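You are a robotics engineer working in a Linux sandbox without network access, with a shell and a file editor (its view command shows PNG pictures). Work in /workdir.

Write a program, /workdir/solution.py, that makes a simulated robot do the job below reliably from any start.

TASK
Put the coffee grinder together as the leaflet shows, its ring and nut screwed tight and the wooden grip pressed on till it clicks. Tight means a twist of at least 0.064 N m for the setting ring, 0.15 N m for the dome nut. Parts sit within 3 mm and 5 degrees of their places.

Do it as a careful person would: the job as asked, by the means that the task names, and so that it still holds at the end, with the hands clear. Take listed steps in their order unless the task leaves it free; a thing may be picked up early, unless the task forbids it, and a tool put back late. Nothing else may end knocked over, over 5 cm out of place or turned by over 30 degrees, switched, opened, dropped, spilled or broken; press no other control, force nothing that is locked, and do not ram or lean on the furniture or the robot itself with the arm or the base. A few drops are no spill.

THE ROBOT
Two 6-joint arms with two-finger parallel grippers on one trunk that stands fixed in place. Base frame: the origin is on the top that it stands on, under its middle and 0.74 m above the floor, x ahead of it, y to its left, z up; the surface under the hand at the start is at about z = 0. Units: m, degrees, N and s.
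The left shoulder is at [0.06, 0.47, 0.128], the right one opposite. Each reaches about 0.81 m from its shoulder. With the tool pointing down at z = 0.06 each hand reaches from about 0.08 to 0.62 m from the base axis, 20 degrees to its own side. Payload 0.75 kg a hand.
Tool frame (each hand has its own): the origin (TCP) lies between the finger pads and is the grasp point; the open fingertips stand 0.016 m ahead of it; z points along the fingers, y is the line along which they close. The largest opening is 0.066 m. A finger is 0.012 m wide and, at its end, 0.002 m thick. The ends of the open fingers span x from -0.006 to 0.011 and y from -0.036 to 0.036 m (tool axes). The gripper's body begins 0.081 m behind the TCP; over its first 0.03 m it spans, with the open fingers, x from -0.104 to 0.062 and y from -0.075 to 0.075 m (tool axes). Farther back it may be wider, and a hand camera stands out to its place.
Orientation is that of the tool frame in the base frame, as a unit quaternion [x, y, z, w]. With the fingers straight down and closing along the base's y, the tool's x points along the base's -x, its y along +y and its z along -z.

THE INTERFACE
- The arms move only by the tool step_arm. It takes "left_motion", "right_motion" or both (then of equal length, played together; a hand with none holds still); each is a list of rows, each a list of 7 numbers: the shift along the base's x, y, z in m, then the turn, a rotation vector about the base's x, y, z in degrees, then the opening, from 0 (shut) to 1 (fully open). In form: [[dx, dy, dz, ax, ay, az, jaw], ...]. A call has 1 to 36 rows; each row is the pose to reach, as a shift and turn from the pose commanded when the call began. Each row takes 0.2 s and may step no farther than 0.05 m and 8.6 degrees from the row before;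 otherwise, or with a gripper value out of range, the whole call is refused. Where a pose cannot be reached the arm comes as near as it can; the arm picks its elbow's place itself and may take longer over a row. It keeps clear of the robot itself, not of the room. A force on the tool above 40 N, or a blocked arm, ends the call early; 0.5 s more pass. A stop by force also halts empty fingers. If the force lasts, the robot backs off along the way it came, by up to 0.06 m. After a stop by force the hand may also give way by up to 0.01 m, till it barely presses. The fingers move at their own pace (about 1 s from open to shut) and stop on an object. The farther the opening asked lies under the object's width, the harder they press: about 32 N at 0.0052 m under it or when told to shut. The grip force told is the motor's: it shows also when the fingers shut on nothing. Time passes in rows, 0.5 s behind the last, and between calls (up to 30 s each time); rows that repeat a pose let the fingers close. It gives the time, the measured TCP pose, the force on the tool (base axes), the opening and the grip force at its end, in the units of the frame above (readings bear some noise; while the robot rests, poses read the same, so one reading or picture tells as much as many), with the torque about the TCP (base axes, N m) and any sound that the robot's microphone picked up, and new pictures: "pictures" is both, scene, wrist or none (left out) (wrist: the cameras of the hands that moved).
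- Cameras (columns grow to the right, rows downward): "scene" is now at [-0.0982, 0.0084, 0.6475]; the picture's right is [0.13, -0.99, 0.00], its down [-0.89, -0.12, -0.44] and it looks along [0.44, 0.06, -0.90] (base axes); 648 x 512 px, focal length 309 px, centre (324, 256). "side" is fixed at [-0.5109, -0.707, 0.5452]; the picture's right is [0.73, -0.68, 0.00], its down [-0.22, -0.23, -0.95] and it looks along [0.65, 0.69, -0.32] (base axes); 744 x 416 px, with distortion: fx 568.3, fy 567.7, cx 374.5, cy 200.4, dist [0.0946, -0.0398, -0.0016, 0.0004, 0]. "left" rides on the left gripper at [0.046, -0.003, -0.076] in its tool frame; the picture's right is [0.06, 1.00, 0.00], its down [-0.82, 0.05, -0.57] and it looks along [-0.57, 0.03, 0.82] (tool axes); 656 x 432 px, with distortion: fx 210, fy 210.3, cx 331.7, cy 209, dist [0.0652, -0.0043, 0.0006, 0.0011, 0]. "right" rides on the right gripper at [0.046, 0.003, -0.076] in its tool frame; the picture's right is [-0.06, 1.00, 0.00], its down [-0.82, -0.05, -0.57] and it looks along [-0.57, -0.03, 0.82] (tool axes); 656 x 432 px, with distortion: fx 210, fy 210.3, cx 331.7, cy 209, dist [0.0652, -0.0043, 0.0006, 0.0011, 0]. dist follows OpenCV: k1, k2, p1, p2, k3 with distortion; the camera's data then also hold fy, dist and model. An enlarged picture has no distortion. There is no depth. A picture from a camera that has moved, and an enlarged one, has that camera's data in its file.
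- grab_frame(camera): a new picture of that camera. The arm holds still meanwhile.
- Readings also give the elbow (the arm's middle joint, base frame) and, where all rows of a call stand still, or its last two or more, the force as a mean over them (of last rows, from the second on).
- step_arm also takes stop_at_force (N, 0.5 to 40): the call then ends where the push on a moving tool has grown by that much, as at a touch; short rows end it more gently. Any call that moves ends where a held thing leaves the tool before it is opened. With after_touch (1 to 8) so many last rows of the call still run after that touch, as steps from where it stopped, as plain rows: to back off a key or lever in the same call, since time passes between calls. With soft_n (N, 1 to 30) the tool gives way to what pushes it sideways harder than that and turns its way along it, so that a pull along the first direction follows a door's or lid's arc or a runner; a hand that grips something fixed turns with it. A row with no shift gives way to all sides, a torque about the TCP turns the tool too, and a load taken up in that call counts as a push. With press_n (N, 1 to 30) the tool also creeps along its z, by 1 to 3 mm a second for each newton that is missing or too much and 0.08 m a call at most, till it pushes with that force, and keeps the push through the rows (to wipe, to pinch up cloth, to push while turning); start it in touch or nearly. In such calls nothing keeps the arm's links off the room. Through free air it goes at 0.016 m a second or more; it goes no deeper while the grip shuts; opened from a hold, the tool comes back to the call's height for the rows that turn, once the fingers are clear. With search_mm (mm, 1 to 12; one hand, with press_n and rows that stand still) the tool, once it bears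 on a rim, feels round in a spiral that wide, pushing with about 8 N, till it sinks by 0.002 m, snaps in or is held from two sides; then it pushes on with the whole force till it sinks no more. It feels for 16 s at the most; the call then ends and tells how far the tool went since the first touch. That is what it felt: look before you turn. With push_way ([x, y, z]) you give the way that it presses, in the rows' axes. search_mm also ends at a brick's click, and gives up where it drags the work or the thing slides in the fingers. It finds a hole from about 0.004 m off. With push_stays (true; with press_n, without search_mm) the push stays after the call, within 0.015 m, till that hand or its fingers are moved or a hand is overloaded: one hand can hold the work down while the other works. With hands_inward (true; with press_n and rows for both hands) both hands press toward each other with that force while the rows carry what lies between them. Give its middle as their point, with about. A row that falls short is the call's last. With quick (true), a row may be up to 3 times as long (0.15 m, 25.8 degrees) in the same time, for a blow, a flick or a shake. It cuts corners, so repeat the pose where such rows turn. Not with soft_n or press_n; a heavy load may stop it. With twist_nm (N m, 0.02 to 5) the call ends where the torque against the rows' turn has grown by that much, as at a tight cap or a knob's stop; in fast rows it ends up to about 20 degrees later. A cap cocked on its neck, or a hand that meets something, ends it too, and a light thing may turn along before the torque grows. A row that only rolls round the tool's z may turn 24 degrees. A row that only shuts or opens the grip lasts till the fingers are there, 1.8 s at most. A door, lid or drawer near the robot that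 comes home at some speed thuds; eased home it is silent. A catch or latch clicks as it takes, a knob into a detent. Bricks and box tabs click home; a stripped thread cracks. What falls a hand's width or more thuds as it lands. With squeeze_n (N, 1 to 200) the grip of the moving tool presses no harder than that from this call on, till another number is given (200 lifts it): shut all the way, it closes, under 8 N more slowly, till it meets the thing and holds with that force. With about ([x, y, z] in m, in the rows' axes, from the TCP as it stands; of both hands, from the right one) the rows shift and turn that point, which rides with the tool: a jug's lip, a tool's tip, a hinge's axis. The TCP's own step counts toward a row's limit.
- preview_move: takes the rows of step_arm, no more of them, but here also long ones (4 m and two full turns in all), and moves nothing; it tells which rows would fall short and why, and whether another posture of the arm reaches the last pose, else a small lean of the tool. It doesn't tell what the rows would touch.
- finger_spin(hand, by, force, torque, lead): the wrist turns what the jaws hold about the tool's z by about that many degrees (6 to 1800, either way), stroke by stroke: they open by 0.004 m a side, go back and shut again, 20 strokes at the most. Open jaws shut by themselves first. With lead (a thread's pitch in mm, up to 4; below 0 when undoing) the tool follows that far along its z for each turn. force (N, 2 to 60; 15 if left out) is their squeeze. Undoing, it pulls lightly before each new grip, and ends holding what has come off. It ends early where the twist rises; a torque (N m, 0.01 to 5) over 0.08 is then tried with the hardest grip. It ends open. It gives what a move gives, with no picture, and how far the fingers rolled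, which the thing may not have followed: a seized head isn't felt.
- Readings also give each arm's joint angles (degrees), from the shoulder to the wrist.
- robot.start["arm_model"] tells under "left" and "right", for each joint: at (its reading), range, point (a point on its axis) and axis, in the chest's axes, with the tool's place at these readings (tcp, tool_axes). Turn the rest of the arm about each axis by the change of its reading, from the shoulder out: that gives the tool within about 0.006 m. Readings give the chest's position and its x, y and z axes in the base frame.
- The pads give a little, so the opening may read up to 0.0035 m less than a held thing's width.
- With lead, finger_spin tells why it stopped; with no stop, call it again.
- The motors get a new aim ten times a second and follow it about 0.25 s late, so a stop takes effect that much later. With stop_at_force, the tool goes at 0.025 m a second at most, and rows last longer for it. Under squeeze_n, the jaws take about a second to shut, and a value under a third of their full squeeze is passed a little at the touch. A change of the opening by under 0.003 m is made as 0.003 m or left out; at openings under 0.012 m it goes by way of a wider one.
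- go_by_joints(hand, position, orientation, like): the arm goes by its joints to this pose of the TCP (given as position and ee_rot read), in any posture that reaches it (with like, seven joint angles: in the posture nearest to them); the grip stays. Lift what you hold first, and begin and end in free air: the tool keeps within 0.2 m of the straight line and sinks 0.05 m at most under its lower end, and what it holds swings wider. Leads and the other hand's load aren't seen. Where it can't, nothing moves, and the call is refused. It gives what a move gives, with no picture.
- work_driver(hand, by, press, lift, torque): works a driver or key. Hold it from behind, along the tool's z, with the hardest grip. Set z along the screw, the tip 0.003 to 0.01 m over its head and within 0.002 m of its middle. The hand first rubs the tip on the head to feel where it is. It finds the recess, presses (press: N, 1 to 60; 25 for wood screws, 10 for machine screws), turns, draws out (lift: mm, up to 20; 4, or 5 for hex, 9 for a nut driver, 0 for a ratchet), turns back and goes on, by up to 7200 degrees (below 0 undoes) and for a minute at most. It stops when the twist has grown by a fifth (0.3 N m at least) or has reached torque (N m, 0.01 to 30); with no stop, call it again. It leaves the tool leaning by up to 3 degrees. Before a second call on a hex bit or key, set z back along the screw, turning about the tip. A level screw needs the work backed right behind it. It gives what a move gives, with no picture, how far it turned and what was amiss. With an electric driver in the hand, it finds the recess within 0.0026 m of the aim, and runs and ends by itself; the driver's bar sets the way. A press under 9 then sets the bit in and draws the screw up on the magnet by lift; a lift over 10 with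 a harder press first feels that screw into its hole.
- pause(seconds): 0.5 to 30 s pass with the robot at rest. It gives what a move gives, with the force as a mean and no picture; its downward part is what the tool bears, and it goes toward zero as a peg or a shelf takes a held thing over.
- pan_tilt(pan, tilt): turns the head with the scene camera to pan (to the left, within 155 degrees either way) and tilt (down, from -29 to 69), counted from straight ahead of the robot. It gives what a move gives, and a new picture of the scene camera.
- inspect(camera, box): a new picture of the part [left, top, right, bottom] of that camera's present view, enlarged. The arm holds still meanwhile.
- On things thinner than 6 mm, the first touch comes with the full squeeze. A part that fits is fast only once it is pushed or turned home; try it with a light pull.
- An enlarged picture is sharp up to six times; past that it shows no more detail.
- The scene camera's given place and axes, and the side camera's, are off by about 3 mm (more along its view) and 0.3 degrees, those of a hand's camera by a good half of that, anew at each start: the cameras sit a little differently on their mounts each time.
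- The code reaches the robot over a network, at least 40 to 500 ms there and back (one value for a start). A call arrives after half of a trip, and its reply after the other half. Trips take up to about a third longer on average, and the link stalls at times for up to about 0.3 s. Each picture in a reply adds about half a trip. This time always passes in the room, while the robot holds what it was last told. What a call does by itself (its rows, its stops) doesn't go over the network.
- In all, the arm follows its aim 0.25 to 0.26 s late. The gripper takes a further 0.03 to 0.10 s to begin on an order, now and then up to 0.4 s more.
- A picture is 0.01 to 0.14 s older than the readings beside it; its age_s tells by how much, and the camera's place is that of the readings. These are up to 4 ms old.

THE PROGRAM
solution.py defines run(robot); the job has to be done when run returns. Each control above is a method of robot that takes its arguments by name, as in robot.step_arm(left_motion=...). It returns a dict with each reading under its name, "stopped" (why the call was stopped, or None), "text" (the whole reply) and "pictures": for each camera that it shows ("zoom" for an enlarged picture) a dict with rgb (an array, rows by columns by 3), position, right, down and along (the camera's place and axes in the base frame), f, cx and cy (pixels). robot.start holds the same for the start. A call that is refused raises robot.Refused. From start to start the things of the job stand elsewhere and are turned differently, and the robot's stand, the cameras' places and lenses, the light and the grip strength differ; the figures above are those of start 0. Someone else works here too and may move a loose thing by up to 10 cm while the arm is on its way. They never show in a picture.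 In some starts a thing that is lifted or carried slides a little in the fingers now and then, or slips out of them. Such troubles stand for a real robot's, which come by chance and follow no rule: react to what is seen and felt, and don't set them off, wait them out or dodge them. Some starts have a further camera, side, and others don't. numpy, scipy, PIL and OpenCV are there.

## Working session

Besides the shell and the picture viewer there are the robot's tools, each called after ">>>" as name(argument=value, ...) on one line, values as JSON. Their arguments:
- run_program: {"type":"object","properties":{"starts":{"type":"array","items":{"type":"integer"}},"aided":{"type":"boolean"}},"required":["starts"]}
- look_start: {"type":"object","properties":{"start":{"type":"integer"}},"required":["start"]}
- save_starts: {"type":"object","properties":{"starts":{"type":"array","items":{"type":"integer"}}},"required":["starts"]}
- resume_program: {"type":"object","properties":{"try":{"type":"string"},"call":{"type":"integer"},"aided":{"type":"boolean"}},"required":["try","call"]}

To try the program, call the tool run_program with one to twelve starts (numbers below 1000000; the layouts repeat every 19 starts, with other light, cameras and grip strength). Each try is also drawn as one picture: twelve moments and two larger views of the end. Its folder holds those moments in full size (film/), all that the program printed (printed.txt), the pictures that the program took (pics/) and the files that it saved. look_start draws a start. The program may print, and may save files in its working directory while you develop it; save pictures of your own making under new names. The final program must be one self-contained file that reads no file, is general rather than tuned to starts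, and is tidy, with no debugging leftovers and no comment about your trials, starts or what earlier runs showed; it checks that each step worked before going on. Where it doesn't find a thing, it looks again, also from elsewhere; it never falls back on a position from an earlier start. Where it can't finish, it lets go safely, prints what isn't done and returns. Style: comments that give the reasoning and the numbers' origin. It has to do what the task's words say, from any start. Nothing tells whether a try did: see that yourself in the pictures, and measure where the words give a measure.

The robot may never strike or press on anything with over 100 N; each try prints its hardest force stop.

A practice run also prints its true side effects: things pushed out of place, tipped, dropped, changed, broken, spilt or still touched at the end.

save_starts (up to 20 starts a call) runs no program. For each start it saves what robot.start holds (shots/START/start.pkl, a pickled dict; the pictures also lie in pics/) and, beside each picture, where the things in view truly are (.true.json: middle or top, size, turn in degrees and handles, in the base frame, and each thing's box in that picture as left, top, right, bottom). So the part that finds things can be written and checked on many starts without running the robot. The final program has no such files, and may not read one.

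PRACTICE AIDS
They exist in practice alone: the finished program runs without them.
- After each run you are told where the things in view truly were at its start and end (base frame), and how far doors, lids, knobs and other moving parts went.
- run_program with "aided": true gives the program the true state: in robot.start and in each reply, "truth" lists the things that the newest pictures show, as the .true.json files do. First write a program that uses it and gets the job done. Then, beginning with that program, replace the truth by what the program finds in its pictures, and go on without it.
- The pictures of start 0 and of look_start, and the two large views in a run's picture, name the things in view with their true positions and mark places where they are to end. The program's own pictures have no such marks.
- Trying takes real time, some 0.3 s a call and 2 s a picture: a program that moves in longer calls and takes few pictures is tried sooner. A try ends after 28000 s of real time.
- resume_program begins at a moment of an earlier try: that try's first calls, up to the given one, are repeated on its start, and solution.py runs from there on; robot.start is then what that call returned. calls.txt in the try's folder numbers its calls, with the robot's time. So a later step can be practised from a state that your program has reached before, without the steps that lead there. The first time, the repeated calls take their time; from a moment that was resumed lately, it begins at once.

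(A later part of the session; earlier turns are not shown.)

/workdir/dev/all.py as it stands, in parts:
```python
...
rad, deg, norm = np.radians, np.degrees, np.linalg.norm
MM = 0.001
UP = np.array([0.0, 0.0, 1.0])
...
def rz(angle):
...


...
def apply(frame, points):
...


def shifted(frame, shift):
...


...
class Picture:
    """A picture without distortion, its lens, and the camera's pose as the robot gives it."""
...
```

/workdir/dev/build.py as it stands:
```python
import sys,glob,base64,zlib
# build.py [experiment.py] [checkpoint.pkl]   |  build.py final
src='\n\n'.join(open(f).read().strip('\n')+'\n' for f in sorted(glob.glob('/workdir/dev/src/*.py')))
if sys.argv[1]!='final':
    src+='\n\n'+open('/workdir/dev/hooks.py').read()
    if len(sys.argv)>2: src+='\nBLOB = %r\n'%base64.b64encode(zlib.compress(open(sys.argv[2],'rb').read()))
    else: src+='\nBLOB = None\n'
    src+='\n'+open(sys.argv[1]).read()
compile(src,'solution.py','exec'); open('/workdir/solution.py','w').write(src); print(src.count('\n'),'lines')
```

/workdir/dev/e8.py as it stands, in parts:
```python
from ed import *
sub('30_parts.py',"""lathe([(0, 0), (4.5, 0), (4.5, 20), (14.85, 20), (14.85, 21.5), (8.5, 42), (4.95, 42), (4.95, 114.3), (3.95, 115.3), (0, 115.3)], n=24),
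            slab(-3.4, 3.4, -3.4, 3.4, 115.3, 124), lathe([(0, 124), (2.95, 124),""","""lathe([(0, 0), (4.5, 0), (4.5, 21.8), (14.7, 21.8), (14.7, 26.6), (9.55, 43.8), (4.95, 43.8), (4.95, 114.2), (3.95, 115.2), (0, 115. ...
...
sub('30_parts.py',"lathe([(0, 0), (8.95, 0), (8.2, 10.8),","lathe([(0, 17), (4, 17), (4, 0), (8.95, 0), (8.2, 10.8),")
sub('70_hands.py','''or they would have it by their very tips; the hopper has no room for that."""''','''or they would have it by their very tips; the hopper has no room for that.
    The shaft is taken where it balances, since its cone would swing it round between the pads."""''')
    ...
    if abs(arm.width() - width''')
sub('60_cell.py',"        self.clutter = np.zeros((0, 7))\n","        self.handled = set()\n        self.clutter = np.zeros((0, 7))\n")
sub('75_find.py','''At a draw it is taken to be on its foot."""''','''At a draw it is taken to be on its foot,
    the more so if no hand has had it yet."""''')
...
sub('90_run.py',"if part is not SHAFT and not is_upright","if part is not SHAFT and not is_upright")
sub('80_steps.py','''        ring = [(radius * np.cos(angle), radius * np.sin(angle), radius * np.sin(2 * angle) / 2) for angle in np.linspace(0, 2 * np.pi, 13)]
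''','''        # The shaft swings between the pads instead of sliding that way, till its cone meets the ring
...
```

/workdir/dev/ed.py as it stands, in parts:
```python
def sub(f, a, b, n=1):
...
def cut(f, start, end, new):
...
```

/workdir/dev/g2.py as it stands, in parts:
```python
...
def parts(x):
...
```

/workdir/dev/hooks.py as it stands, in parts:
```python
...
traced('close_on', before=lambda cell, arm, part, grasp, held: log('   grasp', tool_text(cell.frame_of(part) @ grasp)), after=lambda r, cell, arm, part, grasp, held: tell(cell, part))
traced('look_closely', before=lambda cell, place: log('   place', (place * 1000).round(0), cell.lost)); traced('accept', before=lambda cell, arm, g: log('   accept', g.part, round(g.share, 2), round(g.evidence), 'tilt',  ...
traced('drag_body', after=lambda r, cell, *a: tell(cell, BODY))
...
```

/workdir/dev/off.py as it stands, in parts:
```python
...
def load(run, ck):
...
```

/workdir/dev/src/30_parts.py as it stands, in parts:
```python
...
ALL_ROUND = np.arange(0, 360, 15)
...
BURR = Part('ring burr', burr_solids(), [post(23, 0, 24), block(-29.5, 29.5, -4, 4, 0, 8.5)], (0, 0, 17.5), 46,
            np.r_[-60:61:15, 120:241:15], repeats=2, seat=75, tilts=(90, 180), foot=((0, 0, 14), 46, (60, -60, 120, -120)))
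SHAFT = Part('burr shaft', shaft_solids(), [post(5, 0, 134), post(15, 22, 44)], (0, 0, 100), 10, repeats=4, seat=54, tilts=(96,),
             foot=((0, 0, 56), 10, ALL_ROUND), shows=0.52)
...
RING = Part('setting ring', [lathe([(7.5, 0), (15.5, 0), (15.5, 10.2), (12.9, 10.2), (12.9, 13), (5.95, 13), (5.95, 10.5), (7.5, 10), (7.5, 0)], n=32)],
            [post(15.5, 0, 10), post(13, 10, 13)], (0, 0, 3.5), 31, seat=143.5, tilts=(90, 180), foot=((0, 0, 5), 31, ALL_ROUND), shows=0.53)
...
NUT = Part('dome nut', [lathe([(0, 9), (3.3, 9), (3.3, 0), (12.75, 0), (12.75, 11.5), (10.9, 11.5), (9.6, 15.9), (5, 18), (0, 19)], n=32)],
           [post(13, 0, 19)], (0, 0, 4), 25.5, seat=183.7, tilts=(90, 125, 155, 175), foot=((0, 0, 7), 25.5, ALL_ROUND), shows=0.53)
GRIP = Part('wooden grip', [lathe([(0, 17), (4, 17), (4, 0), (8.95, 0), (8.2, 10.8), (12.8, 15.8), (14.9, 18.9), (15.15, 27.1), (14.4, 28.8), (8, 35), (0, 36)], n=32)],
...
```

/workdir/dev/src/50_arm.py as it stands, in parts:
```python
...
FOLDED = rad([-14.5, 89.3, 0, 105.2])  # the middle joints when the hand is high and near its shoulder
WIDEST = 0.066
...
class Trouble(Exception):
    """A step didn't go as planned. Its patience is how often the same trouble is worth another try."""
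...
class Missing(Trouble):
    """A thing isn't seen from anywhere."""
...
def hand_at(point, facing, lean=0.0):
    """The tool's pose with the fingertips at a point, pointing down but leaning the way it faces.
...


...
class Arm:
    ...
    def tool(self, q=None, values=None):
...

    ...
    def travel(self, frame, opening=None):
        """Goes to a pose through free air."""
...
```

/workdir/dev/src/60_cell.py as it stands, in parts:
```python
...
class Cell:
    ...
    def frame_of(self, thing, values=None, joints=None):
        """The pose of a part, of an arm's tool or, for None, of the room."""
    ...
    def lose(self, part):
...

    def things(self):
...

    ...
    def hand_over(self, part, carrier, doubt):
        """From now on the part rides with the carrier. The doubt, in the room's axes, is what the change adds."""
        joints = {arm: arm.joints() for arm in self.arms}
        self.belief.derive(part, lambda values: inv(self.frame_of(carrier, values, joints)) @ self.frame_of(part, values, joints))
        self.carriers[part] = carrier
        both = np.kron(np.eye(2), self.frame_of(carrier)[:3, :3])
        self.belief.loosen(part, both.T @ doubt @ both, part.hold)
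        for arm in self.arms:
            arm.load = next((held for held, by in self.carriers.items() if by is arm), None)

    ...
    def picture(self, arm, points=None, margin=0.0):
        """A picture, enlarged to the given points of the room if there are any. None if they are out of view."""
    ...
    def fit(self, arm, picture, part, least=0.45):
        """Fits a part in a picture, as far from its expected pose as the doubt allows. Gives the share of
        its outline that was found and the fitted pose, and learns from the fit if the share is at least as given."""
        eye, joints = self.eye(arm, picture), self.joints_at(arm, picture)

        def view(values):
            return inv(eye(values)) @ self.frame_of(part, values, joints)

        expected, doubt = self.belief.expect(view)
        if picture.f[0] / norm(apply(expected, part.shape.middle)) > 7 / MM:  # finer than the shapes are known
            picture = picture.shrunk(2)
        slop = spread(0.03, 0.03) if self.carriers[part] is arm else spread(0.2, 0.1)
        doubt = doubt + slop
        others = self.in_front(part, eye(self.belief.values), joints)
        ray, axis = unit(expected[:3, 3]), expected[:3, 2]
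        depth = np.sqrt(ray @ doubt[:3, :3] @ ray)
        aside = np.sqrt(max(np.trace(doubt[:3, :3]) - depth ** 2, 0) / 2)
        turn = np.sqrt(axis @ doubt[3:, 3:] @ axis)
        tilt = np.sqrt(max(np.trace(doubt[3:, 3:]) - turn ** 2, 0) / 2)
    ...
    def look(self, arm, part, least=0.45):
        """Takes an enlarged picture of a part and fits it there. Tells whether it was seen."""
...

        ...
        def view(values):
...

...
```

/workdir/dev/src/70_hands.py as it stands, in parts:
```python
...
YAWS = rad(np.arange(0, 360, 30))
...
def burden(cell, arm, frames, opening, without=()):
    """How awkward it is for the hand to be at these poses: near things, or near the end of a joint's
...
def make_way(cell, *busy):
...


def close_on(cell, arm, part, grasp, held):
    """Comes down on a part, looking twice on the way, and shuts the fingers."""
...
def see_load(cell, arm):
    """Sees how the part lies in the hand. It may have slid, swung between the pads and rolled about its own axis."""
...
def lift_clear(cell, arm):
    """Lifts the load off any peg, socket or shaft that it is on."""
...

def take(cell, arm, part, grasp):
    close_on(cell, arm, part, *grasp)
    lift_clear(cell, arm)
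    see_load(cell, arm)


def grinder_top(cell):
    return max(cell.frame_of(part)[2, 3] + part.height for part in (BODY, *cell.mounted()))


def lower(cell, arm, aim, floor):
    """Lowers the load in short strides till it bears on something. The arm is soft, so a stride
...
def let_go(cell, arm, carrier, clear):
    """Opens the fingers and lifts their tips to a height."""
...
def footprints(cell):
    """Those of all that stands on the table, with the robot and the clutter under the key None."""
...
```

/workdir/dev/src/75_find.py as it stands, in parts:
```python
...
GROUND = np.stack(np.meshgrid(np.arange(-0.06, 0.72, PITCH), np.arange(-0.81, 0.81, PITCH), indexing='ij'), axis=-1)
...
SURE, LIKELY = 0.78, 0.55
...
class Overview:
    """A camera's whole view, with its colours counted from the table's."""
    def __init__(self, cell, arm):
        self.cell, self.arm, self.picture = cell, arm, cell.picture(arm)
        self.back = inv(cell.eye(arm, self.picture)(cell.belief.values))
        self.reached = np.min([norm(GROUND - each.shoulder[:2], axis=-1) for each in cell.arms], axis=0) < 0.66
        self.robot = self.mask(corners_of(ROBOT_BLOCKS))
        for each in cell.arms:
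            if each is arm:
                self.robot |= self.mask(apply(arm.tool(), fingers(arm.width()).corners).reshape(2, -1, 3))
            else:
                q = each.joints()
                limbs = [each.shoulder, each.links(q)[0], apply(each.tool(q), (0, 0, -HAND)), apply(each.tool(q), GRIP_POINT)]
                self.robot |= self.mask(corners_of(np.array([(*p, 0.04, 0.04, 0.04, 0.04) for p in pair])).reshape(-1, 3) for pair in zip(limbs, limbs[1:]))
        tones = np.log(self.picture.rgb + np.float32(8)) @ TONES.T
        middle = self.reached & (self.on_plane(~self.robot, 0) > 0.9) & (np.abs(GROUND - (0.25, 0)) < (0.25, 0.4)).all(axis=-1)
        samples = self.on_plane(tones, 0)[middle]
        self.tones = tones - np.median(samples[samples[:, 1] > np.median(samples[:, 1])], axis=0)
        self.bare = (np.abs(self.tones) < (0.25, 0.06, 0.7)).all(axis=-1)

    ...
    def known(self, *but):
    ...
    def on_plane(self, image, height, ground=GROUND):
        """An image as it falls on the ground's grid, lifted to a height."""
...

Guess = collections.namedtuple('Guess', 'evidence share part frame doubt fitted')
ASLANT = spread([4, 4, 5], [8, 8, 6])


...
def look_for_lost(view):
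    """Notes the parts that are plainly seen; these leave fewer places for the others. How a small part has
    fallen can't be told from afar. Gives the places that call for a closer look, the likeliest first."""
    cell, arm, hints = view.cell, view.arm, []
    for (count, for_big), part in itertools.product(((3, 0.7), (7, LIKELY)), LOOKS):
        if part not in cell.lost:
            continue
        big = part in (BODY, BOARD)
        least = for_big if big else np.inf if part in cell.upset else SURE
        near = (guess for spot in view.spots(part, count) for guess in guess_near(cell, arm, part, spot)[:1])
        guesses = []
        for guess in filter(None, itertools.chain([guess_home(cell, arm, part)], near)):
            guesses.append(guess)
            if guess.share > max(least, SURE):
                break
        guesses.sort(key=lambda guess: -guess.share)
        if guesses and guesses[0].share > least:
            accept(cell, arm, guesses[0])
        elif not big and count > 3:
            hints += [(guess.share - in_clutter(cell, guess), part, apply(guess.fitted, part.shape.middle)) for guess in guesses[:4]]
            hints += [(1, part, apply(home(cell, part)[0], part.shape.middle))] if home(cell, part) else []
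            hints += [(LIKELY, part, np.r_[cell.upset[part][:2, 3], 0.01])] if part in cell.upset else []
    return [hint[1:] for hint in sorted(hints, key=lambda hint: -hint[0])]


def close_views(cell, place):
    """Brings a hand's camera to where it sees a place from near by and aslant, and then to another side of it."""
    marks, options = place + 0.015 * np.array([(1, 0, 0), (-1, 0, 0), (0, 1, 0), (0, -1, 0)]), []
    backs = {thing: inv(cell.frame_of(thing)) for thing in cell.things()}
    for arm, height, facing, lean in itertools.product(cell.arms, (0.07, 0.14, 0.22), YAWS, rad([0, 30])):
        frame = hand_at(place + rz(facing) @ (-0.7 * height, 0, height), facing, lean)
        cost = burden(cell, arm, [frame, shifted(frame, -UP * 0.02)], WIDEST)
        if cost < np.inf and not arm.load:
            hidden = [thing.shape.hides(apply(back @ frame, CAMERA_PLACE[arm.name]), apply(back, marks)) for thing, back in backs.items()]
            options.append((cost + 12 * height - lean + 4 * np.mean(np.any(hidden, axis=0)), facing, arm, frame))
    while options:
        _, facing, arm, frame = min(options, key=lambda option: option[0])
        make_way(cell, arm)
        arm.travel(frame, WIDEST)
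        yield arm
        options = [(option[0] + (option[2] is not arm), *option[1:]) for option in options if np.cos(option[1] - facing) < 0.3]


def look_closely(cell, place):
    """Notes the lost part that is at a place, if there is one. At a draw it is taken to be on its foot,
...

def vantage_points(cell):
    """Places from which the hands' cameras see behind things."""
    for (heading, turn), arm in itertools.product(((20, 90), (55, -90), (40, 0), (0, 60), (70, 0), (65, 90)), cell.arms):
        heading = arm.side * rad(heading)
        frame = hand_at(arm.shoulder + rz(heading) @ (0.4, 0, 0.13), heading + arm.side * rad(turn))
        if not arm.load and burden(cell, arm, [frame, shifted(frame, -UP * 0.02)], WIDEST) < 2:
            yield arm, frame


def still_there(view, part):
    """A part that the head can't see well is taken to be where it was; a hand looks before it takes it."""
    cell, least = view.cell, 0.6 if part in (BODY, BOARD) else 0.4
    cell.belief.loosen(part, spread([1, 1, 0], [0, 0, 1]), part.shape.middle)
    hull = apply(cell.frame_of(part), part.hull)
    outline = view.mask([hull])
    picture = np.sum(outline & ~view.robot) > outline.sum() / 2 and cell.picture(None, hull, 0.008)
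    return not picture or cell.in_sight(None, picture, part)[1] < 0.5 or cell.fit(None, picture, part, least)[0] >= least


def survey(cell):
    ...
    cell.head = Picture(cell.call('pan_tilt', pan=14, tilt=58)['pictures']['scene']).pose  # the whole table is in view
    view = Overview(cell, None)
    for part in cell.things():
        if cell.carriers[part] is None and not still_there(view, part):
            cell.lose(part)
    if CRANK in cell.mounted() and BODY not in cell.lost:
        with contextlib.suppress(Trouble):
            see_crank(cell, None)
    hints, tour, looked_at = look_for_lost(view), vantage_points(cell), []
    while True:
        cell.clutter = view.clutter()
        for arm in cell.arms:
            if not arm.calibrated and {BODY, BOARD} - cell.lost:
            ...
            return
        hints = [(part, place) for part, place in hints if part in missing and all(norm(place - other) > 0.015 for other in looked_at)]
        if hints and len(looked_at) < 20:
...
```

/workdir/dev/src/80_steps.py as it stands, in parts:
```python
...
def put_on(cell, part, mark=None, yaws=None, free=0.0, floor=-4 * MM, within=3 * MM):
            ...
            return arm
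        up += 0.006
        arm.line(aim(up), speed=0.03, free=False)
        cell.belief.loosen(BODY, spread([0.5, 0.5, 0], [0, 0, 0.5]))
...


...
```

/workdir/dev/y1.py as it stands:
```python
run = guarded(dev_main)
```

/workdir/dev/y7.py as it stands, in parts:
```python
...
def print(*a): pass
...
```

```bash
cd /workdir/dev; cp -r src src_old_8; cat > e9.py <<'EOF'
from ed import *
F='75_find.py'
sub(F,"""        middle = self.reached & (self.on_plane(~self.robot, 0) > 0.9) & (np.abs(GROUND - (0.25, 0)) < (0.25, 0.4)).all(axis=-1)
        samples = self.on_plane(tones, 0)[middle]
""","""        middle = (np.abs(GROUND - (arm.tool()[:2, 3] if arm else (0.25, 0))) < (0.25, 0.4)).all(axis=-1)
        samples = self.on_plane(tones, 0)[middle & self.reached & (self.on_plane(~self.robot, 0) > 0.9)]
""")
sub(F,"""Guess = collections.namedtuple('Guess', 'evidence share part frame doubt fitted')
""","""Guess = collections.namedtuple('Guess', 'evidence share part frame doubt fitted')
Hint = collections.namedtuple('Hint', 'share part place')
""")
sub(F,"Gives the places that call for a closer look, the likeliest first.","Gives hints of places that call for a closer look.")
sub(F,"return [hint[1:] for hint in sorted(hints, key=lambda hint: -hint[0])]","return [Hint(*hint) for hint in hints]")
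sub(F,"def close_views(cell, place):","def close_views(cell, place, heights=(0.07, 0.14, 0.22)):")
sub(F,"itertools.product(cell.arms, (0.07, 0.14, 0.22), YAWS, rad([0, 30]))","itertools.product(cell.arms, heights, YAWS, rad([0, 30]))")
cut(F,"def vantage_points(cell):","def still_there",'''def hidden_patches(view):
    """Places on the table that a view doesn't show, first the big ones that lie among the parts."""
    cell, ground = view.cell, GROUND[::5, ::5]
    rods = np.concatenate(list(footprints(cell).values()))
    free = np.array([np.min(norm(row[:, None] - rods[:, :2], axis=-1) - rods[:, 3], axis=1) > 0.01 for row in ground])
    hidden = free & view.reached[::5, ::5] & (view.on_plane(~view.known(), 0.01, ground) < 0.5)
    middle = np.mean([(0.3, 0)] + [cell.frame_of(part)[:2, 3] for part in cell.things()], axis=0)
    merit = hidden * cv2.blur(np.float32(hidden), (7, 7)) * np.exp(-norm(ground - middle, axis=-1) / 0.3)
    while merit.max() > 0.04:
        place = ground[np.unravel_index(merit.argmax(), merit.shape)]
        merit[norm(ground - place, axis=-1) < 0.15] = 0
        yield np.r_[place, 0.01]


def other_views(view):
    """Views of the hands' cameras: of what is hidden from the head, and then from places all over the table."""
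    cell = view.cell
    for place in itertools.islice(hidden_patches(view), 5):
        with contextlib.suppress(Trouble, StopIteration):
            yield Overview(cell, next(close_views(cell, place, (0.14, 0.22))))
    for (heading, turn), arm in itertools.product(((20, 90), (55, -90), (40, 0), (0, 60), (70, 0)), cell.arms):
        heading = arm.side * rad(heading)
        frame = hand_at(arm.shoulder + rz(heading) @ (0.4, 0, 0.13), heading + arm.side * rad(turn))
        if not arm.load and burden(cell, arm, [frame, shifted(frame, -UP * 0.02)], WIDEST) < 2:
            make_way(cell, arm)
            arm.travel(frame, WIDEST)
            yield Overview(cell, arm)


''')
sub(F,"""with the
    head, then from near by at each likely place, then from one vantage point after another.\"\"\"""","""with the
    head, from near by at each likely place, from other points of view, and last at the unlikely places.\"\"\"""")
sub(F,"hints, tour, looked_at = look_for_lost(view), vantage_points(cell), []","hints, views, looked_at = look_for_lost(view), other_views(view), []")
i=open('src/'+F).read().index("        hints = [(part, place) for part, place in hints")
s=open('src/'+F).read()[:i]+'''        hints = [hint for hint in hints if hint.part in missing and all(norm(hint.place - place) > 0.015 for place in looked_at)]
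        best = max(hints, key=lambda hint: hint.share) if hints and len(looked_at) < 20 else None
        if (not best or best.share < LIKELY) and (other := next(views, None)):
            hints += look_for_lost(other)
        elif best:
            looked_at.append(best.place)
            with contextlib.suppress(Trouble):
                look_closely(cell, best.place)
        else:
            raise Missing(f'the {" and the ".join(map(str, missing))} cannot be found')
'''
open('src/'+F,'w').write(s)
sub('70_hands.py','''def take(cell, arm, part, grasp):
    close_on(cell, arm, part, *grasp)
    lift_clear(cell, arm)
    see_load(cell, arm)
''','''def take(cell, arm, part, grasp):
    """Takes a part and lifts it. One that has slid far meanwhile is put straight back."""
    close_on(cell, arm, part, *grasp)
    start, width = arm.tool(), arm.width()
    lift_clear(cell, arm)
    if arm.width() < width - 3 * MM or not see_load(cell, arm):
        lower(cell, arm, lambda up: shifted(start, UP * up), 0)
        let_go(cell, arm, None, apply(cell.frame_of(part), part.hull)[:, 2].max() + 0.025)
        cell.lose(part)
        raise Trouble(f'the {part} has slid in the fingers')
''')
sub('60_cell.py',"""        if picture.f[0] / norm(apply(expected, part.shape.middle)) > 7 / MM:  # finer than the shapes are known
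""","""        # At more pixels a millimetre than this it shows more than is known of the shape, such as the knurls.
        if picture.f[0] / norm(apply(expected, part.shape.middle)) > (3.5 if part in (NUT, RING) else 7) / MM:
""")
sub('30_parts.py',"foot=((0, 0, 7), 25.5, ALL_ROUND), shows=0.53)","foot=((0, 0, 7), 25.5, ALL_ROUND), shows=0.57)")
sub('80_steps.py',"        up += 0.006\n","        up = max(up + 0.006, (clear - free + 0.004) * (part is SHAFT))  # the shaft's foot has to come right off the bushing\n")
EOF
cat ed.py; python3 e9.py; grep -n "^RING" -A2 src/30_parts.py; sed -i "s/traced('turn_up');/traced('turn_up'); traced('lift_clear', before=lambda cell, arm: log('   width', round(arm.width() * 1000, 1)));/" hooks.py
cat > d9.py <<'EOF'
exec(open('/workdir/dev/off.py').read())
import json
from PIL import Image
for run, ck in (('033_start108', '01'), ('034_start124', '01'), ('034_start115', '01'), ('034_start126', '01')):
    cell = load(run, ck); b = cell.frame_of(BURR)[:2, 3]; cell.lost.add(BURR)
    f = sorted(glob.glob(f'/workdir/runs/{run}/pics/00[5-9]_scene.json'))[-1]; d = json.load(open(f)); d['rgb'] = np.array(Image.open(f[:-4] + 'png').convert('RGB'))
    cell.picture = lambda arm: Picture(d)
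    for a in cell.arms: cell.readings[a.name + '_joint angles'] = list(deg(np.insert(np.r_[rad(-50), FOLDED, 0], 2, 0)))
    t = time.time(); v = Overview(cell, None); print(run, (b * 1000).round(), [(p[:2] * 1000).round().tolist() for p in hidden_patches(v)], round(time.time() - t, 1))
EOF
grep -n "def joints" -A4 src/50_arm.py | head -12; python3 d9.py
```

```text
def sub(f, a, b, n=1):
    f = f if '.' in f else f + '.py'
    p = '/workdir/dev/' + ('src/' + f if f[0].isdigit() else f); s = open(p).read(); assert s.count(a) >= 1, (f, a); open(p, 'w').write(s.replace(a, b) if n == 0 else s.replace(a, b, n))
def cut(f, start, end, new):
    f = f if '.' in f else f + '.py'
    p = '/workdir/dev/' + ('src/' + f if f[0].isdigit() else f); s = open(p).read(); i = s.index(start); j = s.index(end, i + 1) if end else len(s); open(p, 'w').write(s[:i] + new + s[j:])
119:RING = Part('setting ring', [lathe([(7.5, 0), (15.5, 0), (15.5, 10.2), (12.9, 10.2), (12.9, 13), (5.95, 13), (5.95, 10.5), (7.5, 10), (7.5, 0)], n=32)],
120-            [post(15.5, 0, 10), post(13, 10, 13)], (0, 0, 3.5), 31, seat=143.5, tilts=(90, 180), foot=((0, 0, 5), 31, ALL_ROUND), shows=0.53)
121-WASHER = Part('star washer', [tube(5.96, 11.3, 4)] + [slab(11, 14.1, -1.66, 1.66, 0, 4) @ rz(k * np.pi / 4).T for k in range(8)],
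90:    def joints(self):
91-        return self.solve(self.reading())
92-
93-    def width(self):
94-        return self.cell.readings[self.name + '_grip_width']
--
101:    def joints_for(self, frame):
102-        values = self.cell.belief.values
103-        return self.solve(inv(values[self.name + ' base']) @ frame) - values[self.name + ' joints']
104-
105-    def reaches(self, frame):
033_start108 [117. 616.] [[405.0, 240.0], [165.0, 600.0], [210.0, 750.0], [60.0, 720.0], [375.0, -45.0], [-60.0, 540.0], [360.0, 615.0], [165.0, -540.0]] 1.0
034_start124 [313. 559.] [[435.0, 240.0], [450.0, 480.0], [210.0, 285.0], [570.0, 165.0], [180.0, 600.0], [405.0, 630.0], [285.0, 720.0], [270.0, -75.0], [30.0, 630.0], [150.0, -615.0], [525.0, 720.0], [465.0, -90.0], [-60.0, -540.0]] 0.7Traceback (most recent call last):
  File "/workdir/dev/d9.py", line 6, in <module>
    f = sorted(glob.glob(f'/workdir/runs/{run}/pics/00[5-9]_scene.json'))[-1]; d = json.load(open(f)); d['rgb'] = np.array(Image.open(f[:-4] + 'png').convert('RGB'))
        ~~~~~~~~~~~~~~~~~~~~~~~~~~~~~~~~~~~~~~~~~~~~~~~~~~~~~~~~~~~~~~~~~^^^^
IndexError: list index out of range
```

```bash
cd /workdir/dev; sed -i 's/itertools.islice(hidden_patches(view), 5)/itertools.islice(hidden_patches(view), 8)/' src/75_find.py; python3 build.py y1.py; timeout 200 python3 dry.py 1 2>&1 | tail -3
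```

```text
2758 lines
1 (0.33,0.19,117) body:l0 DRAG(0.29,0.05,157) drawer:l45 ASIDE(0.12,0.16,180) drawer:l30 burr:l0 shaft:r30 spring:r30 hopper:l30 ring:r30 washer:r30 spacer:l-30 crank:r-15 nut:l15 pr0.0 grip:r45 pr0.0 SPINnut | 603s cpu 30
```

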